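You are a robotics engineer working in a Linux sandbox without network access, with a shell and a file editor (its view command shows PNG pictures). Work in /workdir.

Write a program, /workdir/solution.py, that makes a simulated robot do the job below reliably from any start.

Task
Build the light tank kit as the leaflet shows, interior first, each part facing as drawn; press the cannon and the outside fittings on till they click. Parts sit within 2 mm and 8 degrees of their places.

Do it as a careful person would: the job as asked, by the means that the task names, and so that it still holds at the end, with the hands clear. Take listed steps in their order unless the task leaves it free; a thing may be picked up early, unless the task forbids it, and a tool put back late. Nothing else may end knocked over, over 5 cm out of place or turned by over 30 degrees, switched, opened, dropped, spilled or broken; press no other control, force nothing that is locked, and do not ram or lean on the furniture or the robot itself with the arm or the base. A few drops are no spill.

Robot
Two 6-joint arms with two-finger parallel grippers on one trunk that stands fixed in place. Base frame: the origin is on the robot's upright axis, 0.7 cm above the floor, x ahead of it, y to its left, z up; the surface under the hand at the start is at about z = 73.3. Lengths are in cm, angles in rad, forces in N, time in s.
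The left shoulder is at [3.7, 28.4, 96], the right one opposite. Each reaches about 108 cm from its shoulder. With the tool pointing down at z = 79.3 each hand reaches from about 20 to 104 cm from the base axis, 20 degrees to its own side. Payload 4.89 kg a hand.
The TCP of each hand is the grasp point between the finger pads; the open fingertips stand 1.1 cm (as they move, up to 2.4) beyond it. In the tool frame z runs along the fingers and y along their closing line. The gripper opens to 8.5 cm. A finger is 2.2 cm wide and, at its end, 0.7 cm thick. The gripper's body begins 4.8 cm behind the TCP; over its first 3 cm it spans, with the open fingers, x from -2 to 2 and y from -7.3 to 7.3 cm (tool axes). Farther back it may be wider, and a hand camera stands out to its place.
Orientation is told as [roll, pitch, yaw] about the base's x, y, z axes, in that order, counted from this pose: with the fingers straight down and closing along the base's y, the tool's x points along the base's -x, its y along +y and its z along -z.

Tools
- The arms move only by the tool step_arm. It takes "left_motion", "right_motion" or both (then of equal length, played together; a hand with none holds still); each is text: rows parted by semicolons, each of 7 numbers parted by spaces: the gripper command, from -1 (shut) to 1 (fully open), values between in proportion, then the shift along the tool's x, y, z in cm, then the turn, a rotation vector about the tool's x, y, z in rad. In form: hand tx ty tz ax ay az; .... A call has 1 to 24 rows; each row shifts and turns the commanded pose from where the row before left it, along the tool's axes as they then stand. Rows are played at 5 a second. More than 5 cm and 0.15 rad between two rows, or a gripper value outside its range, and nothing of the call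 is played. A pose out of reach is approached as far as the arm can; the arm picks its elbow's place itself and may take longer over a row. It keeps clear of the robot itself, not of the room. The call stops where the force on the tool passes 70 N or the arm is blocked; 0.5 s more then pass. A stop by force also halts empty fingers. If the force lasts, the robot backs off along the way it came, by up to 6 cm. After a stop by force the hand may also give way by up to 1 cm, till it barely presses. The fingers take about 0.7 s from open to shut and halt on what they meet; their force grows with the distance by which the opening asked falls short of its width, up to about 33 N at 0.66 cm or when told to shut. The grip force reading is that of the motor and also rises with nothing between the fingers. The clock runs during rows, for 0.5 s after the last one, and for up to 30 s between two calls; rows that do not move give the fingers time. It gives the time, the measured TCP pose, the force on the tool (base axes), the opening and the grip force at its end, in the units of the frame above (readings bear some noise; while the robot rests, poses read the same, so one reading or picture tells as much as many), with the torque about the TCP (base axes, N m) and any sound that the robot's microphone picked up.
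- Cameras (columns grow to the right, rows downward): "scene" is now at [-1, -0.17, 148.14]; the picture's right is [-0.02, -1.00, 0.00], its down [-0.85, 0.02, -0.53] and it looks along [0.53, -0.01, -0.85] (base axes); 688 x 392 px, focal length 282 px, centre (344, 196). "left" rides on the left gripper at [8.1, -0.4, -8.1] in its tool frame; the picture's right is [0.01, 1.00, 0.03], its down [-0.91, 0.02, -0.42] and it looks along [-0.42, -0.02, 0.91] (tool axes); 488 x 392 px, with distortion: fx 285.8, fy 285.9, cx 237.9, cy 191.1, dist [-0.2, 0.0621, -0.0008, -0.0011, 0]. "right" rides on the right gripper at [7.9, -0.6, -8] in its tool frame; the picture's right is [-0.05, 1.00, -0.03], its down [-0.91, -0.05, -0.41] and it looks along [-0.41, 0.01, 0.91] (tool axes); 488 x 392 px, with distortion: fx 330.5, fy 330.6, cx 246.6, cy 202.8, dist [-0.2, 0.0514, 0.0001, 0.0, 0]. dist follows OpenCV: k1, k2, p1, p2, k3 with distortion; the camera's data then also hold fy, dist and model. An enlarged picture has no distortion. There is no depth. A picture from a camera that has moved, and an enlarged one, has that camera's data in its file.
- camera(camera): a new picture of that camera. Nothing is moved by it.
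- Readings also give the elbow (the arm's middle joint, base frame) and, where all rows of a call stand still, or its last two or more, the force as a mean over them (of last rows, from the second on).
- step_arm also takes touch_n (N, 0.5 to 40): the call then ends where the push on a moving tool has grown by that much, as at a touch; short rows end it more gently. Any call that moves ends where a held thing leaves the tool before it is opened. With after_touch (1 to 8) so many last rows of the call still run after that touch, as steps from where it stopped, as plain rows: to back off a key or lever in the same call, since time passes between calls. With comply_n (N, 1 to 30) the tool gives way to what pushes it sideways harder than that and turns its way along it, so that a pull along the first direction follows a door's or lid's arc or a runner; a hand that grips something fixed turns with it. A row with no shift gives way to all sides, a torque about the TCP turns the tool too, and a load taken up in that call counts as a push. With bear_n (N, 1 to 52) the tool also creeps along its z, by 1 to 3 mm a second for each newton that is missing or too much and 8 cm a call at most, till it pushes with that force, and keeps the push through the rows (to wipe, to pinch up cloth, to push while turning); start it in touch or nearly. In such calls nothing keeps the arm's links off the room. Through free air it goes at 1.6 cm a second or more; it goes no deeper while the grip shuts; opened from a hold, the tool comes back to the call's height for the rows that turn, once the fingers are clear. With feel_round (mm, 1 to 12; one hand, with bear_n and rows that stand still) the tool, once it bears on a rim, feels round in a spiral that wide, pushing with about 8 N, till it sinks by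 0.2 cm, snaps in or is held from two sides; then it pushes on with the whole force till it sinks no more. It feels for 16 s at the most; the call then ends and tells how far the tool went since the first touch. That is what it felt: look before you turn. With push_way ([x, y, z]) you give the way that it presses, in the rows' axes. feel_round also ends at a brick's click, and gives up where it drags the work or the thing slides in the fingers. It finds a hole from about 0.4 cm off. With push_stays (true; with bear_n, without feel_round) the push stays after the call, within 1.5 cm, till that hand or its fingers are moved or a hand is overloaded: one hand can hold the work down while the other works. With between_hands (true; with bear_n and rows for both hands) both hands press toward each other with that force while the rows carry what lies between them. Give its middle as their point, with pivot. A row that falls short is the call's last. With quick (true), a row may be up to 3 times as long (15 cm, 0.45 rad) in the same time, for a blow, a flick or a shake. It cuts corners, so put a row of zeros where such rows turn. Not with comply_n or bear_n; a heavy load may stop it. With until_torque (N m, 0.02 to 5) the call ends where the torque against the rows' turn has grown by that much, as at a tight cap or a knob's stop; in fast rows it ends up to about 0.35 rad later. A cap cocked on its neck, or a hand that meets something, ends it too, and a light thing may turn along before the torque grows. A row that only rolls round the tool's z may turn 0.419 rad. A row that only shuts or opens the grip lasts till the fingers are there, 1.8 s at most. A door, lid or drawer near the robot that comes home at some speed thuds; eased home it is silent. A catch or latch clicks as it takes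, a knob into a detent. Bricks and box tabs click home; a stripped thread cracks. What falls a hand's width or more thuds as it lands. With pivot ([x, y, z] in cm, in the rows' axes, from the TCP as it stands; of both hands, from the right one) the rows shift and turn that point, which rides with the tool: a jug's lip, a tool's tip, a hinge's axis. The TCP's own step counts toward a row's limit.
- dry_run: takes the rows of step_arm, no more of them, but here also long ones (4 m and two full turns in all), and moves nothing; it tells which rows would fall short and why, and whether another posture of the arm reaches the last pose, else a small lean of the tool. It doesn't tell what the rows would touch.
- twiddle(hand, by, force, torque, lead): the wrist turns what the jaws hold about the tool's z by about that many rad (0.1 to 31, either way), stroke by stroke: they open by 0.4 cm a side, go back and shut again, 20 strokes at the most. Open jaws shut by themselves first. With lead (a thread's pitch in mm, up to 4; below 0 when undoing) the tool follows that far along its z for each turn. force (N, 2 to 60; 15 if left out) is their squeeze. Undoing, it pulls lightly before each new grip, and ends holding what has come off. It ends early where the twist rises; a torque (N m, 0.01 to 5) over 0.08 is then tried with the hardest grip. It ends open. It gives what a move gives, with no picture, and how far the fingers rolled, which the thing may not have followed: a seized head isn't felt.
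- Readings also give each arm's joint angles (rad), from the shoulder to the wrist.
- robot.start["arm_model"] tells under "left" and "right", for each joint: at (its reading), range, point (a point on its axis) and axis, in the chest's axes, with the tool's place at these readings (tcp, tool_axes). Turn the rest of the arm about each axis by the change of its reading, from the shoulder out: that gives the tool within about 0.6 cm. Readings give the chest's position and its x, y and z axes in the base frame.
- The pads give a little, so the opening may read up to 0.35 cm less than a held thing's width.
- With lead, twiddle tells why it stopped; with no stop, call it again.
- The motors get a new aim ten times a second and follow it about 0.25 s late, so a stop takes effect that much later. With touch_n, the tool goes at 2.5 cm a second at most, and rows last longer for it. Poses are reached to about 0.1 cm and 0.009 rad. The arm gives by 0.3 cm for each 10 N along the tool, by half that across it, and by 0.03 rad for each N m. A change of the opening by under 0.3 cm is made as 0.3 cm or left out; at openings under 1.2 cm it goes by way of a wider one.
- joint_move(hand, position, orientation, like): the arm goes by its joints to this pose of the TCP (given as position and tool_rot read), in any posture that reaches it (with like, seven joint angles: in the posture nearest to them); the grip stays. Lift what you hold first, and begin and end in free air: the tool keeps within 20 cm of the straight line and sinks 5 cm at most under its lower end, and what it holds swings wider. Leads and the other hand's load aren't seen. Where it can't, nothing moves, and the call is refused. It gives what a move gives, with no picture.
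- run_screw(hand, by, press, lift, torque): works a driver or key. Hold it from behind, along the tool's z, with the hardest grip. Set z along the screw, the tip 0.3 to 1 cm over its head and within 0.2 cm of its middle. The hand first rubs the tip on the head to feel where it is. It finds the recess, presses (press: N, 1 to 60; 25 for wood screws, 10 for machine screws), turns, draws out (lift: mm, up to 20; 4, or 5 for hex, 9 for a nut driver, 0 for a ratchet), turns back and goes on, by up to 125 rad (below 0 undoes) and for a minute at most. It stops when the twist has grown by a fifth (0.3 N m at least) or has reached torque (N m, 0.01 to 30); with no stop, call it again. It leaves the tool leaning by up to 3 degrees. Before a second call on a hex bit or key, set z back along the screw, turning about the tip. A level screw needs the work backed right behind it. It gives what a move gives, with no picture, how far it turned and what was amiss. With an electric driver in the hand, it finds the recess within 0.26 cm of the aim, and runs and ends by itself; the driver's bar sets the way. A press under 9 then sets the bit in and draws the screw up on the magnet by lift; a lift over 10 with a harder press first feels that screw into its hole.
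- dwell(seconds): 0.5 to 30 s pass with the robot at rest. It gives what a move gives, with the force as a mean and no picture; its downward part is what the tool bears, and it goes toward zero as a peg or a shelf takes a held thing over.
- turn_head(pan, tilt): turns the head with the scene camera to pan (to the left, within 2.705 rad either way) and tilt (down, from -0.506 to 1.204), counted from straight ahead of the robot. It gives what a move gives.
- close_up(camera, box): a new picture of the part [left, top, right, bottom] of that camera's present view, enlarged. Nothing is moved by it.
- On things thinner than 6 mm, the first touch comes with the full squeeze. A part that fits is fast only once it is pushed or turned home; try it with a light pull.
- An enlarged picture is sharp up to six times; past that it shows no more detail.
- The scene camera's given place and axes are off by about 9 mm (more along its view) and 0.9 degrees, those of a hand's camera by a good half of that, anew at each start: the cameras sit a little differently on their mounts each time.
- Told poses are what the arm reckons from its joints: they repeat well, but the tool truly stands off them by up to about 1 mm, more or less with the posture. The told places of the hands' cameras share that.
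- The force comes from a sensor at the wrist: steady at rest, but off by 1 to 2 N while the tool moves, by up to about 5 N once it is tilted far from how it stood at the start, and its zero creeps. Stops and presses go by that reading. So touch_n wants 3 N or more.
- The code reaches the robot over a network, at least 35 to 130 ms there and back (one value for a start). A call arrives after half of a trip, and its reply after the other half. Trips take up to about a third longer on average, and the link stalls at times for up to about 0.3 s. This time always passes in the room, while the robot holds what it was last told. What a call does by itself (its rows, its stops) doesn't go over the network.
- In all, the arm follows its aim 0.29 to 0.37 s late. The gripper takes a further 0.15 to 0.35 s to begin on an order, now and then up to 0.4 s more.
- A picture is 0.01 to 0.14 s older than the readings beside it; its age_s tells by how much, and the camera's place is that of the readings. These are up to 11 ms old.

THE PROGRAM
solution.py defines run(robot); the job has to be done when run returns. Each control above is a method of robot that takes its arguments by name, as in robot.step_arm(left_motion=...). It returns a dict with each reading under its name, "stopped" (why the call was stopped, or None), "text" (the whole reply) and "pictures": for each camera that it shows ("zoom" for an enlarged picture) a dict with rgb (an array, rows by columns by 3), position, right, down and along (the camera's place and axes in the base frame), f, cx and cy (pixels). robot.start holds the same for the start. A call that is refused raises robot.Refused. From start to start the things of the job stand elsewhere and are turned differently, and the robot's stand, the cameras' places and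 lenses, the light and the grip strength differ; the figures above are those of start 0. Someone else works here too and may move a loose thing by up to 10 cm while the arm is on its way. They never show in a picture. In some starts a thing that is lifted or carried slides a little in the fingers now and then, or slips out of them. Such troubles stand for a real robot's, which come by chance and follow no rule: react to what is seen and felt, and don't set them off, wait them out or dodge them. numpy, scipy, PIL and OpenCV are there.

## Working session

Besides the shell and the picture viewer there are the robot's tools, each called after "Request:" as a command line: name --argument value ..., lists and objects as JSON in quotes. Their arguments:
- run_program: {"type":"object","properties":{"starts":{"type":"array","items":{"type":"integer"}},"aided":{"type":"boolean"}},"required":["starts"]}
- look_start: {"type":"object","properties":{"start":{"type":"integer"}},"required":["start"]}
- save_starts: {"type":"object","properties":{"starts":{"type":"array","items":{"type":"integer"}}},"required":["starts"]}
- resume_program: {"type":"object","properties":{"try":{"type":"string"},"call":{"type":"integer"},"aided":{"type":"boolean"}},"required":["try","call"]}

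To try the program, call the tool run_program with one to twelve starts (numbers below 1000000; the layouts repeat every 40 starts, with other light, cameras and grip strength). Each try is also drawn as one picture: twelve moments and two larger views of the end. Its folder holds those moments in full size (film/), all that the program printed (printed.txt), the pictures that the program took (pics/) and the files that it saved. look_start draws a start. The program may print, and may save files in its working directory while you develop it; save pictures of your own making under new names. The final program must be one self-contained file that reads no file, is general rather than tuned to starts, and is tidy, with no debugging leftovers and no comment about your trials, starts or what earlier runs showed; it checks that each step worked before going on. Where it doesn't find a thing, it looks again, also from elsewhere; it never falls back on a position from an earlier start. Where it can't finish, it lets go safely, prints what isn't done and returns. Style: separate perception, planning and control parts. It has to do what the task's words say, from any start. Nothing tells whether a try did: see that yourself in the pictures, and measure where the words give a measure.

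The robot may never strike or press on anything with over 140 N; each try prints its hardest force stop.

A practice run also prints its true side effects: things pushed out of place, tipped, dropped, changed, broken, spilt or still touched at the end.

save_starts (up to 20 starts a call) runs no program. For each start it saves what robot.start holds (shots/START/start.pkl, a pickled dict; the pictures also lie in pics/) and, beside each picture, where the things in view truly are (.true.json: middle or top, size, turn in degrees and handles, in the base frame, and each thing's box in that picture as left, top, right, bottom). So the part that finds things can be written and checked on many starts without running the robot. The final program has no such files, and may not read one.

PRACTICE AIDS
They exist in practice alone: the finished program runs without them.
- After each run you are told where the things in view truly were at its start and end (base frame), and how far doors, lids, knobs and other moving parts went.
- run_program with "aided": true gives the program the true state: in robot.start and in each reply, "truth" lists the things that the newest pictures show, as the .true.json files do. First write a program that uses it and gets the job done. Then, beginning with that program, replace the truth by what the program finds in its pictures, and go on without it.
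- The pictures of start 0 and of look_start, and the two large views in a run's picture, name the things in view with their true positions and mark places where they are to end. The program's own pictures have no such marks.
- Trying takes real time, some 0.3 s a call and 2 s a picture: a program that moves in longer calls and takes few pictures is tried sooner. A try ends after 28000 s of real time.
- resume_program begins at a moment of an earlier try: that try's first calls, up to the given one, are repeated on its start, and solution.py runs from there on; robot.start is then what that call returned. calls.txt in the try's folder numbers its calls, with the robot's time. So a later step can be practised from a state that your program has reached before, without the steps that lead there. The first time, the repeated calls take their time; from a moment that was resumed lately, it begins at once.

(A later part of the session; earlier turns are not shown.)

```bash
cd /workdir/dev && cat src/k_control.py src/i_motion.py src/e_robot.py
```

```text
# ======================================================================================
# Control: the arms and the cameras
# ======================================================================================

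class Setback(Exception):
    """A step didn't work; the job may go on after a fresh look."""


class Arm:
    """One arm: its moves, its fingers and the part that they hold."""

    STILL = np.zeros(6)
    HARDEST = 54    # the hardest press, in N

    def __init__(self, robot, side):
        self.robot, self.side, self.reading = robot, side, robot.start
        self.asked_opening = WIDEST
        self.tip_error = np.eye(4)    # where the fingers truly are, from where they are told to be
        self.part = self.grasp = None
        self.clicked = False          # whether the part that it took last is clicked home

    @property
    def tool(self):
        rotation = Rotation.from_euler('xyz', self.reading[f'{self.side}_tool_rot']).as_matrix()
        return pose(rotation @ DOWN, self.reading[f'{self.side}_position']) @ self.tip_error

    @property
    def force(self):
        return np.array(self.reading[f'{self.side}_contact_force'])

    @property
    def opening(self):
        return float(np.clip(self.reading[f'{self.side}_opening'], 0, WIDEST))

    @property
    def load(self):
        return Body(self.part.shape, self.tool @ inverse(self.grasp.hold))

    @property
    def bodies(self):
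        return arm_bodies(self.side, self.tool, self.opening)

    @property
    def outline(self):
        """Points of the fingers and their load, in the tool's frame."""
        points = gripper_points(round(self.opening, 1), round(self.asked_opening, 1))
        return np.vstack([points, apply(inverse(self.grasp.hold), self.part.shape.skeleton)]) if self.part else points

    def _play(self, steps, **options):
        """Plays shifts and turns as rows; tells whether they ran to their end."""
        command = 2 * self.asked_opening / WIDEST - 1
        for first in range(0, len(steps), 24):
            rows = '; '.join(' '.join(f'{n:.4f}' for n in (command, *step)) for step in steps[first:first + 24])
            self.reading = self.robot.step_arm(**{f'{self.side}_motion': rows}, **options)
            for sound in re.findall('snap|click|pop', str(self.reading.get('heard'))):
                self.clicked = sound != 'pop'
            if self.reading['stopped']:
                return False
        return True

    def follow(self, tools, rests=2, **options):
        told = [tool @ inverse(self.tip_error) for tool in (self.tool, *tools)]
        changes = [inverse(before) @ after for before, after in zip(told, told[1:])]
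        steps = [np.r_[change[:3, 3], turn_vector(change)] for change in changes]
        return self._play([step for step in steps if np.abs(step).max() > 1e-4] + [self.STILL] * rests, **options)

    def creep(self, *goals, stride=0.5, touch=6.0):
        """Moves straight through the goals till something is touched; tells whether nothing was."""
        return self.follow(glide_through(self.side, [self.tool, *goals], stride), touch_n=touch)

    def rise(self, height):
        self.follow(glide(self.side, self.tool, shift(Z * height) @ self.tool, 1.0))

    def rest_lightly(self):
        """Lets the hand bear with next to no force on what it touches or presses."""
        self._play([self.STILL] * 5, bear_n=3, push_way=(-self.tool[2, :3]).tolist())

    def press_down(self, limit):
        """Presses the held part till it clicks or the force is at a limit, giving way sideways, and eases off."""
        def push(vector):
            return self._play([np.r_[vector @ self.tool[:3, :3], 0, 0, 0], self.STILL])

        start, given = self.tool, np.zeros(3)
        for _ in range(16):
            if self.clicked or self.force[2] > limit:
                break
            aside = 0.013 * self.force * [1, 1, 0]
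            given += aside
            if not push(aside - Z * np.clip((limit - self.force[2]) / 30, 0.1, 0.3)):
                return
        push((self.tool - start)[:3, 3] * [1, 1, 0] - given + Z * self.force[2] / 45)
        self.rest_lightly()

    def press_home(self):
        """Presses a part that is on its pegs till it clicks; if it won't, it may settle for a second go."""
        self.press_down(self.HARDEST)
        if not self.clicked:
            self.set_fingers(self.opening + RELEASE)
            self.set_fingers(0)
            self.press_down(self.HARDEST)

    def set_fingers(self, opening):
        self.asked_opening = min(opening, WIDEST)
        self._play([self.STILL] * 3)

    def check_grip(self):
        if abs(self.opening - self.grasp.width) > 0.35:
            self.set_fingers(0)
        if self.opening < 0.3:
            self.part.lost_at = self.load.middle
            self.let_go()
            raise Setback('it has slipped from the fingers')
        if abs(self.opening - self.grasp.width) > 0.35:
            self.grasp = Grasp(self.grasp.hold, self.opening)
            raise Setback('it has turned in the fingers')

    def let_go(self):
        self.set_fingers(self.opening + RELEASE)
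        self.part = self.grasp = None


class Eyes:
    """The cameras, and what has been learnt about them."""

    ZOOM = 6

    def __init__(self, robot, arms):
        self.robot, self.arms, self.lenses = robot, arms, robot.start['pictures']
        self.mounts = {side: inverse(arm.tool) @ camera_frame(self.lenses[side]) for side, arm in arms.items()}
        self.errors, self.greens = {}, {}

    def _enlarged(self, camera, low, high):
        size = np.array(self.lenses[camera]['rgb'].shape[1::-1])
        low = np.clip(np.floor(low), 0, size - 40).astype(int)
        high = np.clip(np.ceil(high), low + 40, size).astype(int)
        return self.robot.close_up(camera=camera, box=[*low.tolist(), *high.tolist()])['pictures']['zoom']

    def _view(self, camera, picture):
        blockers = self.arms[camera].bodies[:1] if camera in self.arms else \
            [TRUNK, *(body for arm in self.arms.values() for body in arm.bodies)]
        return View(picture, self.errors.get(camera), blockers, self.greens.get(camera))

    def from_hand(self, arm, point, radius):
        """A view from an arm's camera of what lies within a radius of a point."""
        lens = self.lenses[arm.side]
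        local = apply(inverse(arm.tool @ self.mounts[arm.side]), point)
        flat = local[:2] / local[2]
        bent = np.polyval([*lens.get('dist', (0, 0))[1::-1], 1], flat @ flat)
        middle = flat * bent * lens['f'] + (lens['cx'], lens['cy'])
        half = max(radius / local[2] * lens['f'], 33) * np.array([1.24, 1])
        return self._view(arm.side, self._enlarged(arm.side, middle - half, middle + half))

    def turn_head_to(self, point):
        sight = point - self.lenses['scene']['position']
        self.robot.turn_head(pan=float(heading(sight)), tilt=float(np.arctan2(-sight[2], np.hypot(*sight[:2]) + 5)))

    def from_head(self):
        return self._view('scene', self.robot.camera(camera='scene')['pictures']['scene'])

    def panorama(self, points):
        """The head's view round some points, pieced together from enlarged pictures."""
        picture = self.robot.camera(camera='scene')['pictures']['scene']
        wide = self._view('scene', picture)
        tile, pixels = wide.size // self.ZOOM, wide.project(points)
        low = np.maximum(pixels.min(0) - 10, 0).astype(int)
        high = np.minimum(pixels.max(0) + 10, wide.size).astype(int)
        rgb = cv2.resize(wide.rgb[low[1]:high[1], low[0]:high[0]], None, fx=self.ZOOM, fy=self.ZOOM)
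        centre = (wide.centre + 0.5 - low) * self.ZOOM
        for cell in np.unique((pixels[wide.shows(pixels)] - low) // tile, axis=0):
            piece = self._view('scene', self._enlarged('scene', low + cell * tile - 1, low + (cell + 1) * tile + 1))
            factor = wide.focal * self.ZOOM / piece.focal
            placing = np.column_stack([factor * np.eye(2), centre - 0.5 - factor * piece.centre])
            inside = cv2.warpAffine(np.ones(piece.size[::-1], np.float32), placing, rgb.shape[1::-1]) > 0.999
            colours = cv2.warpAffine(piece.rgb, placing, rgb.shape[1::-1])[inside]
            rgb[inside] = colours * rgb[inside].mean(0) / colours.mean(0)
        return self._view('scene', dict(picture, rgb=rgb, f=wide.focal * self.ZOOM, cx=centre[0], cy=centre[1]))


# ======================================================================================
# Planning: clearances, routes and viewpoints
# ======================================================================================

STEEPEST = 1.13    # how far the tool may lean
HIGHEST = 110.0    # a height of the TCP at which the wrist stays under the lamp


def tilt(tool):
    return np.arccos(np.clip(-tool[2, 2], -1, 1))


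def finger_gap(tool, width, opening, obstacles, limit=0.35):
    """How clear of the obstacles the fingers keep while they move between two openings."""
    fingers = Body(gripper_shape(round(opening, 2)), tool)
    near = [body for body in obstacles if body.is_near(fingers.middle, fingers.shape.radius)]
    corners = np.vstack([body.points for body in near] + [np.zeros((0, 3))])
    return min(gap(apply(tool, gripper_points(round(width, 2), round(opening, 2))), near, limit),
               gap(corners, [fingers], limit))


def limb_balls(stance):
    chains = [(beads(a, b, 2.0), radius) for a, b, radius in stance.limbs]
    return np.vstack([chain for chain, _ in chains]), np.concatenate([[r] * len(chain) for chain, r in chains])


def arm_gap(stance, obstacles, limit):
    centres, radii = limb_balls(stance)
    return gap(centres, obstacles, limit, radii)


def strain(side, tool, obstacles):
    """How awkward it is for an arm to work at a tool pose; infinite where it can't."""
    if tilt(tool) > STEEPEST:
        return np.inf
    stance, lifted = posture(side, tool), posture(side, shift(Z * np.clip(92 - tool[2, 3], 0, 8)) @ tool)
    if not stance or not lifted or abs(stance.roll) > 2.85:
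        return np.inf
    room = min(arm_gap(stance, obstacles, 3.0), arm_gap(lifted, obstacles, 3.0))
    if room < 1.0:
        return np.inf
    return (2 * tilt(tool) ** 2 + 0.05 * abs(stance.roll) + 0.2 * (1 + stance.stretch)
            + 5 * max(stance.stretch - 0.85, -0.8 - stance.stretch, 0) + 0.3 * (3.0 - room))


def glide(side, start, goal, stride, swing=0.13):
    """Poses on the straight way to a goal, the hand rolling round the way that the wrist can."""
    def split(tool):
        lean = turn_between(-Z, tool[:3, 2])
        yaw, stance = heading((turn(-lean) @ tool[:3, :3] @ DOWN)[:, 0]), posture(side, tool, strict=False)
        wound = stance.azimuth + stance.roll
        return np.r_[tool[:3, 3], lean, wound + wrap(yaw - wound)]

    first, last = split(start), split(goal)
    way = last - first
    count = max(np.linalg.norm(way[:3]) / stride, (np.linalg.norm(way[3:6]) + abs(way[6])) / swing)
    return [pose(turn(step[3:6]) @ turn(Z * step[6]) @ DOWN, step[:3])
            for step in np.linspace(first, last, int(count) + 2)[1:]]


def glide_through(side, poses, stride):
    return [tool for start, goal in zip(poses, poses[1:]) for tool in glide(side, start, goal, stride)]


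def approach(tool, height):
    """The pose some way above a grasp, from which the fingers come down beside the part."""
    return shift(height * unit(Z - tool[2, 1] * tool[:3, 1])) @ tool


def hover_offset(shape, seat, tank_shape):
    """Where a part waits over its seat, clear of its neighbours, as a shift in the hull's frame."""
    offsets = [X * ahead + Z * height for height in (1.1, 2.2) for ahead in (0, 0.3, -0.3)]
    return max(offsets, key=lambda offset: tank_shape.distance(apply(seat, shape.skeleton) + offset, 0.25).min())


def headroom(side, tool, outline, world):
    """How far a hand stands over the height at which it safely passes the loose parts and, near it, the tank."""
    centres, radii = limb_balls(posture(side, tool, strict=False))
    centres, radii = np.vstack([centres, apply(tool, outline)]), np.r_[radii, np.zeros(len(outline))]
    loose_top = max([world.level + 2.5] + [body.top for body in world.loose()])
    near_tank = world.tank.is_near(centres, radii[:, None] + [3.5, 3.5, np.inf])
    return (centres[:, 2] - radii - np.maximum(loose_top, near_tank * world.tank.top)).min() - 1.5


def route(side, start, goal, outline, world, other_arm, loaded=False):
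    """Tool poses up over the kit, across and down to a goal, or None. A load is carried low and slowly.

    The outline holds points of the fingers and their load, in the tool's frame.
    """
    obstacles = [world.leaflet, *world.fixtures(), *other_arm]
    stride = 2.0 if loaded else 3.5

    def room(tool):
        stance = posture(side, tool)
        return min(arm_gap(stance, obstacles, 2.5), gap(apply(tool, outline), obstacles, 2.5)) if stance else -np.inf

    first, last = (shift(-Z * min(headroom(side, tool, outline, world), 0)) @ tool for tool in (start, goal))
    hubs = [last[:3, 3], first[:3, 3]] + [(x, OUTWARD[side] * y, z) for z in (95, 106)
                                          for y in (15, 0, 30) for x in (38, 50, 30, 62)]
    detours = [[]] + [[pose(first[:3, :3], hub), pose(last[:3, :3], hub)] for hub in hubs] \
        + [[pose(DOWN, hub)] for hub in hubs]
    ample = max(min(room(first), room(last)) - 0.3, 0.5)
    ceilings = [min(start[2, 3], goal[2, 3])] * loaded + [np.inf]
    for wanted, ceiling, detour in itertools.product((ample, 0.5), ceilings, detours):
        across = np.array([first, *glide_through(side, [first, *detour, last], stride)])
        heights = [max(tool[2, 3] - headroom(side, tool, outline, world), min(tool[2, 3], ceiling)) for tool in across]
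        across[:, 2, 3] = maximum_filter1d(heights, 3)
        if all(room(tool) >= wanted for tool in across[1:-1]):
            return glide_through(side, [start, first, *across[1:-1], last, goal], 1.05 * stride)
    return None


def tool_turns(leans):
    """Tool rotations all round the compass, with the fingers leaning toward the camera's side."""
    return [turn(Z * yaw) @ DOWN @ turn(Y * lean) for lean in leans for yaw in np.arange(12) * np.pi / 6]


def aimed(rotation, target, aside, distance):
    """The tool pose from which its camera sees the target clear of the fingers."""
    return pose(rotation, target - rotation @ (CAMERA_PLACE + distance * unit([-0.3, aside, 1])))


def viewing_strain(side, tool, target, world, hindrances):
    """The strain of a pose for a look at a body, raised by what it can't see of it."""
    things = [thing for thing in world.things() if thing is not target]
    cost = strain(side, tool, [*world.obstacles(), *hindrances[side]])
    if cost == np.inf or tool[2, 3] > HIGHEST or finger_gap(tool, WIDEST, WIDEST, world.obstacles(), 1.5) < 1.5:
        return np.inf
    points = target.skeleton[::max(len(target.skeleton) // 30, 1)]
    return cost + 6 * np.any([thing.hides(apply(tool, CAMERA_PLACE), points) for thing in things], axis=0).mean()


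def stereo_viewpoints(target, world, hindrances, tools, looks):
    """An arm and two poses for looks at a body from two sides, unlike some earlier looks; or None."""
    def cost(side, pair):
        eye = np.mean([apply(tool, CAMERA_PLACE) for tool in pair], axis=0)
        return (max(viewing_strain(side, tool, target, world, hindrances) for tool in pair)
                + sum(3 * np.exp(-np.square((eye - look) / 12).sum()) for look in looks))

    for distance, asides in itertools.product((24, 33), ((-0.33, 0.33), (-0.5, 0), (0, 0.5))):
        options = [(side, [aimed(rotation, target.middle, aside, distance) for aside in asides])
                   for side in OUTWARD for rotation in tool_turns((0, -0.35, 0.4, -0.65, 0.8))]
        costs = np.array([cost(*option) for option in options])
        for index in np.argsort(costs)[:np.isfinite(costs).sum()]:
            side, pair = options[index]
            pair.sort(key=lambda tool: np.linalg.norm((tool - tools[side])[:3, 3]))
            if all(route(side, start, goal, gripper_points(WIDEST), world, hindrances[side])
                   for start, goal in zip([tools[side], *pair], pair)):
                return side, pair
    return None


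def calibration_viewpoints(side, world, hindrances):
    """Poses for looks at the hull from near and far, which differ in their turn as much as they can."""
    chosen = []
    for aside, distance in ((-0.25, 24), (0.3, 37), (0.25, 24), (-0.3, 37), (0, 22), (0.3, 29), (-0.3, 29)):
        tools = [aimed(rotation, world.tank.middle, aside, distance) for rotation in tool_turns((0, -0.35, 0.5))]
        tools.sort(key=lambda tool: -min((np.linalg.norm((tool - other)[:3, :3] * [1, 1, 3]) for other in chosen),
                                         default=0))
        chosen += itertools.islice((tool for tool in tools
                                    if viewing_strain(side, tool, world.tank, world, hindrances) < 2.2
                                    and gap(apply(tool, gripper_points(WIDEST)), [world.leaflet], 4) >= 4), 1)
    return sorted(chosen, key=lambda tool: posture(side, tool).roll)


def feeling_pose(side, world, hindrances, opening):
    """A pose in which the fingertips touch a bare stretch of a fender, or None."""
    size = world.parts[0].size
    tools = [world.tank.pose @ pose(turn(Z * way * np.pi / 2) @ DOWN, np.multiply((-3.0, fender * 5.8, 4.4), size))
             @ shift(-Z * fingertip(opening)) for fender in SIDES for way in SIDES]
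    strains = [strain(side, tool, [*world.obstacles(), *hindrances[side]]) for tool in tools]
    return tools[np.argmin(strains)] if min(strains) < np.inf else None


def work_area(world, spacing):
    """Points all over that part of the table on which the kit is laid out."""
    low, high = world.table.shape.low[:2], np.minimum(world.table.shape.high, world.board.shape.high + 18)[:2]
    spots = grid(*(np.arange(a + spacing / 2, b, spacing) for a, b in zip(low, high)))
    return apply(world.board.pose, spots.reshape(-1, 2) @ [X, Y])


def search_spots(world):
    """Where the hands look for a part that the head doesn't see, from the tank outward."""
    spots = [spot for spot in work_area(world, 15.0) if not world.leaflet.is_near(spot + 5 * Z, -3)]
    return sorted(spots, key=lambda spot: np.linalg.norm(spot - world.tank.middle))


def resting_pose(side, world, away_from):
    """Where an arm waits while the other one works at a place and at the tank."""
    places = ((30, 40), (28, 33), (28, 26), (60, 46), (60, 36), (32, 20))
    return max((pose(DOWN, (x, OUTWARD[side] * y, HIGHEST - 2)) for x, y in places), key=lambda tool: min(
        arm_gap(posture(side, tool), world.obstacles(), 4), np.linalg.norm((tool[:3, 3] - away_from)[:2]) / 4))


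def unhiding_pose(side, world, eye):
    """Where an arm hides the least of the work place from the head."""
    points = work_area(world, 5.0)

    def cost(tool):
        hidden = np.any([body.hides(eye, points) for body in arm_bodies(side, tool, WIDEST)], axis=0)
        return hidden.sum() + strain(side, tool, world.obstacles())

    return min((pose(DOWN, (x, OUTWARD[side] * y, HIGHEST)) for x in range(35, 75, 5) for y in (18, 26, 34)), key=cost)


# ======================================================================================
# Shapes: the robot
# ======================================================================================

OUTWARD = {'left': 1, 'right': -1}
DOWN = np.diag([-1.0, 1.0, -1.0])    # the tool's axes when its fingers point straight down
WIDEST = 8.5
UPPER_ARM, FOREARM, WRIST_OFFSET, WRIST_LINK, TOOL_LENGTH = 42.5, 39.2, 13.4, 10.0, 24.2
CAMERA_PLACE, CAMERA_END, CAMERA_RADIUS = np.array([8.0, -0.5, -8.0]), np.array([8.5, 0, -9.3]), 2.4
TRUNK = Body(Shape([block('black', (-20, 16), 53, (0, 81))]), np.eye(4))
NECK = Body(Shape([rod('black', 7, 81, 160, facets=8)]), np.eye(4))

Posture = namedtuple('Posture', 'azimuth stretch roll limbs')


def posture(side, tool, strict=True):
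    """How the arm stands for a tool pose; if it can't, None or else the nearest that it can.

    Stretch is the cosine of the elbow's angle; limbs are (end, end, radius), the upper arm first.
    """
    base = np.array([6.0, 42.0 * OUTWARD[side], 96.0])
    along = tool[:3, 2]
    wrist = tool[:3, 3] - TOOL_LENGTH * along
    distance = max(np.linalg.norm((wrist - base)[:2]), WRIST_OFFSET)
    azimuth = heading(wrist - base) + OUTWARD[side] * np.arcsin(WRIST_OFFSET / distance)
    ahead, left = turn(Z * azimuth).T[:2]
    inward, link = -OUTWARD[side] * left, unit(np.cross(along, left))
    hinge = wrist - WRIST_LINK * link
    forward, upward = (hinge - base) @ ahead, hinge[2] - base[2]
    stretch = (forward ** 2 + upward ** 2 - UPPER_ARM ** 2 - FOREARM ** 2) / (2 * UPPER_ARM * FOREARM)
    roll = np.arctan2(np.cross(link, tool[:3, 0]) @ along, -link @ tool[:3, 0])
    if strict and not (distance > WRIST_OFFSET + 2 and -0.9 < stretch < 0.98 and abs(roll) < 2.98):
        return None
    stretch = np.clip(stretch, -1, 1)
    rise = np.arctan2(upward, forward) + np.arctan2(np.sqrt(1 - stretch ** 2), UPPER_ARM / FOREARM + stretch)
    elbow = base + UPPER_ARM * (np.cos(rise) * ahead + np.sin(rise) * Z)
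    limbs = [(base + 13.8 * inward, elbow + 13.8 * inward, 5.5),
             (elbow + 2 * inward, elbow + 14 * inward, 5.5),
             (elbow + 0.7 * inward, hinge - 12.7 * inward, 4.0),
             (hinge - 14.7 * inward, hinge, 4.0),
             (hinge - link, wrist + link, 4.0),
             (wrist - 2 * along, wrist + 12.5 * along, 4.3),
             (*apply(tool, [(3, 0, -13), CAMERA_END]), CAMERA_RADIUS)]
    return Posture(azimuth, stretch, roll, limbs)


def fingertip(opening):
    """How far the fingertips stand beyond the TCP."""
    return np.sqrt(5.75 ** 2 - (opening / 2 - 0.55) ** 2) - 3.3


def finger_pieces(opening):
    """A finger's pad and links, each as a half width and an outline in the tool's y and z."""
    y, z = opening / 2, fingertip(opening)
    crank = (5.6 + 0.14 * opening, -6.6 - 0.28 * opening)
    return [(1.1, [(y, z), (y + 0.72, z), (y + 0.72, z - 3.75), (y, z - 3.75)]),
            (0.75, [(y + 0.7, z - 0.5), (y + 1.35, z - 0.9), (y + 3.05, z - 4.9), (y + 0.1, z - 4.9)]),
            (1.95, [(y + 0.1, z - 4.3), (y + 0.75, z - 3.75), (y + 1.4, z - 4.3), (2.0, -7.9), (0.6, -7.9)]),
            (1.4, [(y + 1.5, z - 4.6), (y + 3.05, z - 4.9), crank, (3.0, -8.9)])]


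@lru_cache
def gripper_shape(opening):
    return Shape([Solid('black', [(x, side * y, z) for y, z in outline for x in (-half, half)])
                  for half, outline in finger_pieces(opening) for side in SIDES])


@lru_cache
def gripper_points(*openings):
    """Points all over the fingers at each of the openings, and on the palm."""
    points = [(x, y, -6.0) for x in (-2, 0, 2) for y in (-2, 0, 2)]
    for half, outline in itertools.chain(*map(finger_pieces, openings)):
        fine = half < 1.2
        for a, b in zip(outline, outline[1:] + outline[:1]):
            points += [(x, side * y, z) for y, z in beads(a, b, 0.5 if fine else 1.5)[1:]
                       for x in beads(-half, half, 0.8 if fine else 2) for side in SIDES]
    return np.array(points)


def elbow_body(side, tool):
    return Body(Shape([block('grey', 1, 1, 1)]), shift(posture(side, tool, strict=False).limbs[1][0]))


def arm_bodies(side, tool, opening):
    """The arm and its gripper, as things that hide or hinder."""
    stance = posture(side, tool)
    limbs = [rod('grey', radius + 0.5, -radius, np.linalg.norm(b - a) + radius, unit(b - a), 8).at(*a)
             for a, b, radius in (stance.limbs if stance else [])]
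    return [Body(gripper_shape(round(opening, 1)), tool)] + ([Body(Shape(limbs), np.eye(4))] if limbs else [])
```

```bash
cd /workdir/dev && cat src/d_kit.py; cat x_drag.py; cat t17.py; cat lib.py
```

```text
# How each paint looks from above, against the kit's green, as logarithms of red over green,
# blue over green and brightness.
PAINTS = {'green': (0, 0, 0), 'black': (0.05, 0.25, -0.55), 'blue': (-0.18, 0.52, 0.03),
          'brass': (0.3, -0.5, 0), 'glass': (0.05, 0.25, 0.5), 'grey': (0.04, 0.32, 0.27),
          'iron': (0.14, 0.26, -0.5), 'leather': (0.35, 0.16, -0.25), 'lining': (0.15, 0.23, 0.2),
          'primer': (0.51, 0.2, -0.3), 'red': (0.73, 0.19, -0.33), 'rust': (0.4, 0.08, -0.25),
          'steel': (0.07, 0.3, 0.1), 'tan': (0.2, -0.07, 0.35), 'track': (0.07, 0.15, -0.8),
          'orange': (0.49, -0.19, 0), 'paper': (0.05, 0.33, 0.9)}


@dataclass(frozen=True)
class Kind:
    """A kind of part. Its seats are places in the hull's frame, where it faces as the hull does."""
    name: str
    solids: callable
    seats: tuple
    symmetry: int = 1     # in how many turns about its upright axis it looks the same
    clicks: bool = False
    rivets: tuple = ()    # the first and last rivet's x, where only they show which way it faces


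# In the leaflet's order of steps.
KINDS = (Kind('gearbox', gearbox_solids, ((8.7, 0, 1.65),), symmetry=2),
         Kind('seat', seat_solids, ((5.5, 0, 1.65),)),
         Kind('shell bin', shell_bin_solids, ((1.5, 0, 1.65),), symmetry=2),
         Kind('engine', engine_solids, ((-3.7, 0, 1.65),), symmetry=2),
         Kind('radiator', radiator_solids, ((-7.3, 0, 1.65),), symmetry=2),
         Kind('fuel cell', fuel_cell_solids, ((-9.3, 0, 1.65),), symmetry=2),
         Kind('nose deck', nose_deck_solids, ((8.3, 0, 4.4),)),
         Kind('turret deck', turret_deck_solids, ((2.4, 0, 4.4),), rivets=(-2.1, 1.7)),
         Kind('exhaust deck', exhaust_deck_solids, ((-8.55, 0, 4.4),)),
         Kind('grille deck', grille_deck_solids, ((-3.2, 0, 4.4),), rivets=(-1.8, 1.4)),
         Kind('turret', turret_solids, ((2.5, 0, 6.2),)),
         Kind('cannon', cannon_solids, ((6.5, 0, 6.8),), clicks=True),
         Kind('searchlight', searchlight_solids, ((3.65, -1.7, 8.9),), clicks=True),
         Kind('cupola', cupola_solids, ((1.3, 0.9, 8.9),), symmetry=8, clicks=True),
         Kind('hatch', hatch_solids, ((8.8, 2.9, 6.2),), symmetry=12, clicks=True),
         Kind('crate', crate_solids, ((2.4, 5.8, 4.4), (2.4, -5.8, 4.4)), symmetry=2, clicks=True),
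         Kind('drum', drum_solids, ((-8.0, 5.8, 4.4), (-8.0, -5.8, 4.4)), symmetry=2, clicks=True))


@dataclass(eq=False)
class Part:
    kind: Kind
    shape: Shape
    size: float           # over its nominal size
    seat: np.ndarray      # its pose in the hull's frame once it is built in
    body: Body = None     # where it lies loose, if that is known
    built_in: bool = False
    moves: int = 0        # how often it has been set down somewhere else
    lost_at: np.ndarray = None                     # where it left the fingers, till it is seen again
    looks: list = field(default_factory=list)      # from where it has been looked at
    mirages: list = field(default_factory=list)    # where it seemed to be, but wasn't


def kit_parts(size):
    shapes = {kind: Shape(kind.solids()).scaled(size) for kind in KINDS}
    return [Part(kind, shapes[kind], size, shift(np.multiply(seat, size))) for kind in KINDS for seat in kind.seats]


BOARD_THICKNESS = 0.85


@dataclass(eq=False)
class World:
    """What is known of the work place. The table's x points away from the robot."""
    table: Body
    board: Body
    leaflet: Body
    tank: Body            # the hull with all that is built in so far
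    parts: list = field(default_factory=list)
    misgrips: list = field(default_factory=list)    # tool poses at which a grasp has failed
    snags: list = field(default_factory=list)       # bodies in places that an elbow could not get to

    @property
    def level(self):
        """The height of the board's top."""
        return self.board.pose[2, 3]

    def loose(self, without=None):
        return [part.body for part in self.parts if part.body and part is not without]

    def things(self, without=None):
        return [self.tank, self.leaflet, *self.loose(without)]

    def fixtures(self):
        return [surroundings(self.table), TRUNK, NECK]

    def obstacles(self, without=None):
        return [self.table, self.board, *self.fixtures(), *self.snags, *self.things(without)]

    def ground(self, points):
        """The height of the board or the table under each of the points."""
        flat = np.column_stack([points[:, :2], np.full(len(points), self.level - 0.1)])
        return np.where(self.board.distance(flat, 0.1) < 0, self.level, self.table.pose[2, 3])

    def seated(self, part):
        return Body(part.shape, self.tank.pose @ part.seat)

    def seatings(self, part):
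        """A part at its seat, in each of the turns in which it looks the same."""
        spins = np.arange(part.kind.symmetry) * 2 * np.pi / part.kind.symmetry
        return [Body(part.shape, self.tank.pose @ part.seat @ pose(turn(Z * spin))) for spin in spins]

    def build_in(self, part):
        solids = self.tank.shape.solids + [solid.moved(part.seat) for solid in part.shape.solids
                                           if solid.points[:, 2].max() > 0.01]
        self.tank = Body(Shape(solids), self.tank.pose)
        part.body, part.built_in = None, True


@lru_cache
def surroundings(table):
    """What stands round the table: walls behind and to the right, a side table and a strip lamp."""
    (front, right, _), (back, left, _) = table.shape.low, table.shape.high
    return Body(Shape([block('grey', (back, back + 50), 200, (-80, 150)),
                       block('grey', 200, (right - 50, right), (-80, 150)),
                       block('grey', (front + 10, back), (left + 1, left + 80), (-80, 20)),
                       block('grey', (front + 15, back), (right, left), (72, 150))]), table.pose)


def resting_turns(shape, symmetry):
    """The rotations in which a shape is likely to lie, upright first."""
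    faces = ConvexHull(shape.points - shape.centre_of_mass).equations
    downs = (Y, Z) if symmetry > 2 else (Y, X, Z) if symmetry == 2 else (Y, -Y, X, -X, Z)
    result = [np.eye(3)]
    for down in downs:
        near = faces[faces[:, :3] @ down > 0.9]
        if len(near) and -near[:, 3].max() < 1.35 * shape.centre_of_mass[2] + 0.3:
            result.append(turn(turn_between(near[near[:, 3].argmax(), :3], -Z)))
    return result


@lru_cache
def stable_turns(shape):
    """The rotations in which a shape can be set down: upright, then the steadiest first."""
    points = shape.points - shape.centre_of_mass
    faces, margins = ConvexHull(points).equations, {}
    for index, face in enumerate(faces):
        footprint = points[points @ face[:3] + face[3] > -0.02] @ turn(turn_between(face[:3], -Z))[:2].T
        margins[index] = ConvexHull(footprint, qhull_options='QJ').equations[:, 2].max() / face[3]
    downs = [-Z]
    for index in sorted(margins, key=margins.get, reverse=True):
        if margins[index] > 0.065 and (np.array(downs) @ faces[index, :3]).max() < 0.6:
            downs.append(faces[index, :3])
    return [turn(turn_between(down, -Z)) for down in downs]


def any_turns(symmetry, count=70):
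    """Rotations that bring directions from all round a shape upright."""
    heights, angles = np.linspace(1, -1, count), np.arange(count) * np.pi * (3 - np.sqrt(5)) % (2 * np.pi)
    return [turn(turn_between(turn(Z * angle) @ [np.sqrt(1 - height ** 2), 0, height], Z))
            for height, angle in zip(heights, angles) if angle < 2 * np.pi / min(symmetry, 4) or height == -1]



def run(robot):
    import builtins
    P=builtins.print
    arms={s:Arm(robot,s) for s in OUTWARD}; T={t['name']:t for t in robot.start['truth']}
    for name,top in (('tank turret deck',.7),('tank turret',1.1),('tank exhaust deck',.7),('tank nose deck',.9)):
        if name not in T: continue
        c=np.array(T[name]['centre']); side='right' if c[1]<0 else 'left'; arm=arms[side]
        d=Y if c[1]<-40 else -X
        R=turn(np.cross(Z,d)*.6)@turn(Z*heading(d if d[1] else -d))@DOWN
        tool=pose(R,c+top*Z)@shift(-2.42*Z); arm.set_fingers(0)
        up=lambda t: pose(t[:3,:3],[*t[:2,3],95])
        arm.follow(glide_through(side,[arm.tool,up(tool),shift(4*Z)@tool],3)); arm.creep(shift(-Z)@tool,stride=.3,touch=4)
        out=[]
        for k in range(2):
            arm._play([np.r_[.4*d@arm.tool[:3,:3],0,0,0]]*4,bear_n=4,push_way=(-arm.tool[2,:3]).tolist()); out.append(arm.force)
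        P(name[5:],d[:2],*out); arm.rise(18)
from lib import *
import time
for st in map(int,sys.argv[1:]):
    W=fakeworld(st); rest={k:resting_pose(k,W,W.tank.middle) for k in OUTWARD}; other={'left':'right','right':'left'}
    H={k:arm_bodies(other[k],rest[other[k]],8.5) for k in OUTWARD}; out=[]; T0=time.time(); V=len(sys.argv)<3
    eye=np.array([0,0,148.]); 
    for k in OUTWARD:
        cv=calibration_viewpoints(k,W,H); seq=[rest[k],unhiding_pose(k,W,eye),*cv,rest[k]]
        if feeling_pose(k,W,H,4.5) is None: out.append('NOFEEL '+k)
        if len(cv)<6: out.append(f'cal {k} {len(cv)}')
        for a,b in zip(seq,seq[1:]):
            if route(k,a,b,gripper_points(8.5),W,H[k]) is None: out.append('CALROUTE')
    for p in W.parts:
        for n in range(6):
            rest={k:resting_pose(k,W,p.body.middle) for k in OUTWARD}; H={k:arm_bodies(other[k],rest[other[k]],8.5) for k in OUTWARD}
            t0=time.time(); vp=stereo_viewpoints(p.body,W,H,rest,[])
            if not vp: out.append(p.kind.name+' NOVIEW %s %s'%(p.body.middle.round(),[r[:3,3] for r in rest.values()]))
            t1=time.time(); c=next_carry(p,W,H)
            if not c: out.append(p.kind.name+' NOPLAN %s %s %s'%(p.body.middle.round(),p.body.pose[:2,0].round(1),apply(inverse(W.table.pose),p.body.middle)-W.table.shape.low)); W.build_in(p); break
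            q=c.part; pick=q.body.pose@c.grasp.hold; drop=c.goal.pose@c.grasp.hold; t2=time.time(); ol=np.vstack([gripper_points(round(c.grasp.width,1)),apply(inverse(c.grasp.hold),q.shape.points)])
            R=[route(c.side,pick,drop,ol,W,H[c.side],True),route(c.side,drop,rest[c.side],gripper_points(8.5),W,H[c.side])]
            if vp: k,pr=vp; R+=[route(k,rest[k],pr[0],gripper_points(8.5),W,H[k]),route(k,*pr,gripper_points(8.5),W,H[k]),route(c.side,pr[1] if k==c.side else rest[c.side],pick,gripper_points(8.5),W,H[c.side])]
            d='%s %s c%.1f t%d/%d %s z%.2f f%.2f o%.1f'%(q.kind.name[:8],c.side[0],c.cost,np.degrees(tilt(pick)),np.degrees(tilt(drop)),'XY'[int(abs(c.grasp.hold[1,1])>.5)],apply(c.grasp.hold,[0,0,fingertip(c.grasp.width)])[2],c.fall,c.opening-c.grasp.width)+('' if c.seats else ' MOVE')+''.join(' NOROUTE%d'%i for i,r in enumerate(R) if r is None)
            if V: print(d,'%.1f %.1f %.1fs'%(t1-t0,t2-t1,time.time()-t2),[r and len(r) for r in R])
            elif 'NOR' in d or c.grasp.askew or (not c.seats and (q is not p or n>1)) or (c.seats and tilt(drop)>.1 and c.cost>6) or t2-t1>25: out.append(d+' ASKEW'*c.grasp.askew+(' %ds'%(t2-t1))*(t2-t1>25))
            if c.seats: W.build_in(p); break
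            q.body=c.goal; q.moves+=1
        else: out.append(p.kind.name+' LOOP'); W.build_in(p)
    print(st,'%.0fs'%(time.time()-T0),'; '.join(out),flush=True)
import re,sys
from util import *
def source(*pre): return ''.join(open(f).read() for f in sorted(glob.glob('/workdir/dev/src/*.py')) if not pre or os.path.basename(f)[0] in pre)
open('/tmp/all_src.py','w').write(source())
exec(compile(source(),'/tmp/all_src.py','exec'))
SCALES=np.load('/workdir/dev/scales.npy')*1.004
np.set_printoptions(suppress=True,precision=3,linewidth=170)
def draw(view,bodies,others=(),g=.7,k=1):
    im=np.ascontiguousarray(gam(view.rgb,g))
    if k!=1: im=cv2.resize(im,None,fx=k,fy=k,interpolation=cv2.INTER_CUBIC)
    for b in bodies:
        m=EdgeMatch(b,view,0.06,[o for o in others if o is not b],gap=4)
        for p,f in zip(m.pixels,m.found()):
            cv2.circle(im,tuple(np.round(((p+.5)*k-.5)*16).astype(int)),14,(0,255,0) if f>.5 else (255,0,255),-1,cv2.LINE_AA,4)
    return im
def truepose(t,shape): 
    R=turn(Z*np.radians(t['yaw'])); return pose(R,np.array(t['centre'])-R@shape.middle)
NAMES={'hull':'tank lower hull','gearbox':'model gearbox','seat':'model seat','shell_bin':'shell bin','engine':'model engine','radiator':'model radiator','fuel_cell':'model fuel cell','nose_deck':'tank nose deck','turret_deck':'tank turret deck','grille_deck':'tank grille deck','exhaust_deck':'tank exhaust deck','turret':'tank turret','cannon':'model cannon','cupola':'tank cupola','searchlight':'model searchlight','hatch':'round tank hatch'}
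MOS=(0,1,2,5,8,9,15,17,22,26,27,39)
def mosaic(st):
    L=loadrun(f'008_start{st}')['log']; w=[p for p in L if p['tag']=='wide'][0]; H,W=w['rgb'].shape[:2]
    big=cv2.resize(w['rgb'],None,fx=5,fy=5,interpolation=cv2.INTER_CUBIC); f,cx,cy=w['f']*5,w['cx']*5,w['cy']*5
    ref=big.copy()
    for p in L:
        if p['tag']!='tile': continue
        k=f/p['f']; M=np.array([[k,0,cx-.5-k*(p['cx']-.5)],[0,k,cy-.5-k*(p['cy']-.5)]])
        im=cv2.warpAffine(p['rgb'],M,(5*W,5*H),flags=cv2.INTER_CUBIC,borderMode=cv2.BORDER_REPLICATE); m=cv2.warpAffine(np.ones(p['rgb'].shape[:2],np.uint8),M,(5*W,5*H),flags=cv2.INTER_NEAREST)>0
        big[m]=np.clip(im[m]*(ref[m].mean(0)/im[m].mean(0)),0,255)
    return dict(w,rgb=big,f=f,cx=cx,cy=cy),w,L[0]
TN={'gearbox':'model gearbox','seat':'model seat','shell bin':'shell bin','engine':'model engine','radiator':'model radiator','fuel cell':'model fuel cell','nose deck':'tank nose deck','turret deck':'tank turret deck','grille deck':'tank grille deck','exhaust deck':'tank exhaust deck','turret':'tank turret','cannon':'model cannon','cupola':'tank cupola','searchlight':'model searchlight','hatch':'round tank hatch','crate':'model locker','drum':'model fuel drum'}
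def fakeworld(st):
    d=pickle.load(open('/workdir/dev/worlds.pkl','rb'))[st]; s=SCALES[st]; T=truth(st); rng=np.random.default_rng(st)
    bx=lambda q: Body(Shape([block('rust',*zip(q[0],q[1]))]),q[2])
    W=World(bx(d['t']),bx(d['b']),Body(Shape(leaflet_solids()),d['l']),Body(Shape(hull_solids()).scaled(s),d['h']),parts=kit_parts(s))
    for p in W.parts:
        t=T.get(TN[p.kind.name])
        if t:
            R=turn(Z*np.radians(t['yaw']))@(resting_turns(p.shape,1)[1] if t['tilt']>60 else np.eye(3)); c=np.array(t['centre'])
            b=laid_at(p.shape,R,c)[0]; p.body=b.moved(shift(Z*(W.ground(b.points).max()-c[2])))
        else:
            while True:
                c=apply(W.board.pose,rng.uniform(W.board.shape.low-[2,12,0],W.board.shape.high+[6,0,0])); c[2]=W.level
                b=laid_at(p.shape,turn(Z*rng.uniform(0,7))@resting_turns(p.shape,1)[p.kind.name=='drum'],c)[0]
                if gap(apply(b.pose,b.shape.skeleton),W.things(),2)>1: break
            p.body=b.moved(shift(Z*(W.ground(b.points).max()-c[2])))
    return W
def rec(name):
    d=sorted(glob.glob(f'/workdir/runs/{name}'))[-1]; R=pickle.load(open(d+'/rec.pkl','rb'))
    f=[x for x in sorted(glob.glob(d+'/pics/*.png'),key=lambda x:int(os.path.basename(x).split('_')[0])) if not os.path.basename(x).startswith('000')]
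    assert len(f)==len(R),(len(f),len(R))
    for p,x in zip(R,f): p['file']=x; p['T']={t['name']:t for t in (p['truth'] or [])}
    return {p['n']:p for p in R}
def recview(p):
    s=p['state']; c=p['cam']; A=s['arms']
    bl=arm_bodies(c,*A[c][:2])[:1] if c in A else [TRUNK]+[b for k in A for b in arm_bodies(k,*A[k][:2])]
    return View(dict(p['pic'],rgb=np.array(Image.open(p['file']).convert('RGB'))),s['errors'].get(c),bl,s['greens'].get(c))
def recworld(p):
    d=p['state']; bx=lambda q: Body(Shape([block('rust',*zip(q[0],q[1]))]),q[2])
    W=World(bx(d['t']),bx(d['b']),Body(Shape(leaflet_solids()),d['l']),Body(Shape(hull_solids()).scaled(d['size']),d['h']),parts=kit_parts(d['size']))
    for part,(po,bi) in zip(W.parts,d['parts']):
        if bi: W.build_in(part)
        elif po is not None: part.body=Body(part.shape,po)
    return W
```

```bash
cd /workdir/dev && rm -rf bak/src_c && cp -r src bak/src_c && grep -n "def \|^class " src/a_geometry.py | head -70; sed -n '/^class Body/,$p' src/a_geometry.py; cat t29.py; cat t30.py; ls ../runs | tail -12
```

```text
28:def unit(v):
33:def turn(vector):
38:def turn_vector(rotation):
42:def turn_between(a, b):
51:def pose(rotation=None, place=(0, 0, 0)):
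59:def shift(vector):
63:def inverse(frame):
67:def apply(frame, points):
71:def turned_about(point, vector):
77:def heading(direction):
81:def wrap(angle):
85:def beads(a, b, spacing):
90:def grid(xs, ys):
95:class Solid:
98:    def __init__(self, paint, points, smooth=False):
102:    def moved(self, frame):
105:    def at(self, x=0.0, y=0.0, z=0.0):
108:    def facets(self):
119:class Shape:
124:    def __init__(self, solids):
143:    def scaled(self, factor):
147:    def firm(self):
152:    def skeleton(self):
158:    def centre_of_mass(self):
162:    def cast(self, eye, rays):
183:    def distance(self, points, limit):
195:    def outline(self, eye, spacing, aside, wanted=None):
228:class Body:
234:    def middle(self):
238:    def points(self):
242:    def skeleton(self):
246:    def bottom(self):
250:    def top(self):
254:    def upright(self):
257:    def moved(self, motion):
260:    def cast(self, eye, rays):
263:    def hides(self, eye, points):
268:    def distance(self, points, limit):
271:    def is_near(self, points, limit):
277:def gap(points, obstacles, limit, radii=0.0):
class Body:
    """A shape at a pose."""
    shape: Shape
    pose: np.ndarray

    @cached_property
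    def middle(self):
        return apply(self.pose, self.shape.middle)

    @cached_property
    def points(self):
        return apply(self.pose, self.shape.points)

    @cached_property
    def skeleton(self):
        return apply(self.pose, self.shape.skeleton)

    @property
    def bottom(self):
        return self.points[:, 2].min()

    @property
    def top(self):
        return self.points[:, 2].max()

    @property
    def upright(self):
        return self.pose[2, 2] > 0.8

    def moved(self, motion):
        return Body(self.shape, motion @ self.pose)

    def cast(self, eye, rays):
        return self.shape.cast(apply(inverse(self.pose), eye), rays @ self.pose[:3, :3])

    def hides(self, eye, points):
        """Which of the points it hides from the eye."""
        reach = np.linalg.norm(points - eye, axis=1)
        return self.cast(eye, unit(points - eye))[0] < reach - 0.05

    def distance(self, points, limit):
        return self.shape.distance(apply(inverse(self.pose), points), limit)

    def is_near(self, points, limit):
        """Whether each point lies within a limit of the body's bounding box."""
        local = (points - self.pose[:3, 3]) @ self.pose[:3, :3]
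        return ((local > self.shape.low - limit) & (local < self.shape.high + limit)).all(-1)


def gap(points, obstacles, limit, radii=0.0):
    """The least distance, up to a limit, between balls at the points and the obstacles."""
    least, radii = limit, np.broadcast_to(radii, len(points))
    for body in obstacles:
        near = body.is_near(points, limit + radii[:, None])
        if near.any():
            least = min(least, (body.distance(points[near], limit + radii.max()) - radii[near]).min())
    return least


from lib import *
import time
def stable(shape,sym):
    P=shape.points-shape.centre_of_mass; F=ConvexHull(P).equations; out=[]
    for f in F[np.argsort(-F[:,3])]:
        R=turn(turn_between(f[:3],-Z)); Q=P@R.T; S=Q[Q[:,2]<Q[:,2].min()+0.02,:2]
        try: m=-ConvexHull(S).equations[:,2].max()
        except Exception: continue
        a=np.degrees(np.arctan2(m,-f[3]))
        if a>4 and all(max(f[:3]@turn(Z*2*np.pi*k/sym)@(o[0]*[1,s,1]) for k in range(sym) for s in (1,-1))<.9 for o in out): out.append((f[:3],a,R))
    return out
st=5
for i in map(int,sys.argv[1:]):
    res=[]
    for j,(n,a,R) in enumerate(stable(Shape(KINDS[i].solids()),KINDS[i].symmetry)):
        if n[2]<-.99: continue
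        W=fakeworld(st); other={'left':'right','right':'left'}
        for p in W.parts:
            if p.kind is KINDS[i]: break
            W.build_in(p)
        p.body=laid_at(p.shape,R,free_places(W,p,W.tank.middle)[1])[(i+3*j)%8]; s='(%s %d)'%(' '.join('%.1f'%x for x in n).replace('-0.0','0').replace('0.0','0'),a); t0=time.time()
        for k in range(5):
            rest={k:resting_pose(k,W,p.body.middle) for k in OUTWARD}; H={k:arm_bodies(other[k],rest[other[k]],8.5) for k in OUTWARD}
            c=next_carry(p,W,H)
            if not c or c.part is not p: s+=' NOPLAN'; break
            if c.seats: s+=' ok'; break
            s+=' %s%.0f/f%.1f>t%d'%('XYZ'[np.abs(c.grasp.hold[:3,1]).argmax()],c.cost,c.fall,np.degrees(np.arccos(np.clip(c.goal.pose[2,2],-1,1)))); p.body=c.goal; p.moves+=1
        res.append(s+(' %ds'%(time.time()-t0))*(time.time()-t0>15))
    print(KINDS[i].name,'; '.join(res),flush=True)
from lib import *
import time
R=rec(sys.argv[1]); W=recworld(R[int(sys.argv[2])]); other={'left':'right','right':'left'}
p=next(p for p in W.parts if not p.built_in)
rest={k:resting_pose(k,W,p.body.middle) for k in OUTWARD}; H={k:arm_bodies(other[k],rest[other[k]],8.5) for k in OUTWARD}
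P=CarryPlanner(p,W,H); c=P.ideal; print(p.size,p.body.middle,p.body.bottom,W.table.pose[2,3],'ideal',c and (c.cost,c.fall,apply(c.grasp.hold,[0,0,fingertip(c.grasp.width)])))
for q in free_places(W,p,p.body.middle):
    t=time.time(); G=P.stands(0,q); c=P._best(p.body,G,False); t1=time.time(); print(np.round(q),len(G),c and round(c.cost,1),[int(bool(P._best(p.body,[g],False))) for g in G],[int(bool(P.to_seat(g))) for g in G],'%.1f %.1f'%(t1-t,time.time()-t1))
im=np.full((700,900,3),255,np.uint8); f=lambda q: np.int32(np.column_stack([450-6*q[:,1],850-6*q[:,0]]))
for b in [W.table,W.board,*W.things()]: cv2.polylines(im,[cv2.convexHull(f(b.points))],True,(255,0,0) if b is p.body else (0,0,0))
for q in f(np.array(free_places(W,p,p.body.middle))): cv2.circle(im,tuple(q),3,(0,160,0),-1)
Image.fromarray(im[100:620,60:840]).save('v/a.png')
016_start39
017_start12
017_start25
017_start36
018_start10
018_start11
018_start12
018_start2
018_start25
018_start36
019_start25
019_start36
```

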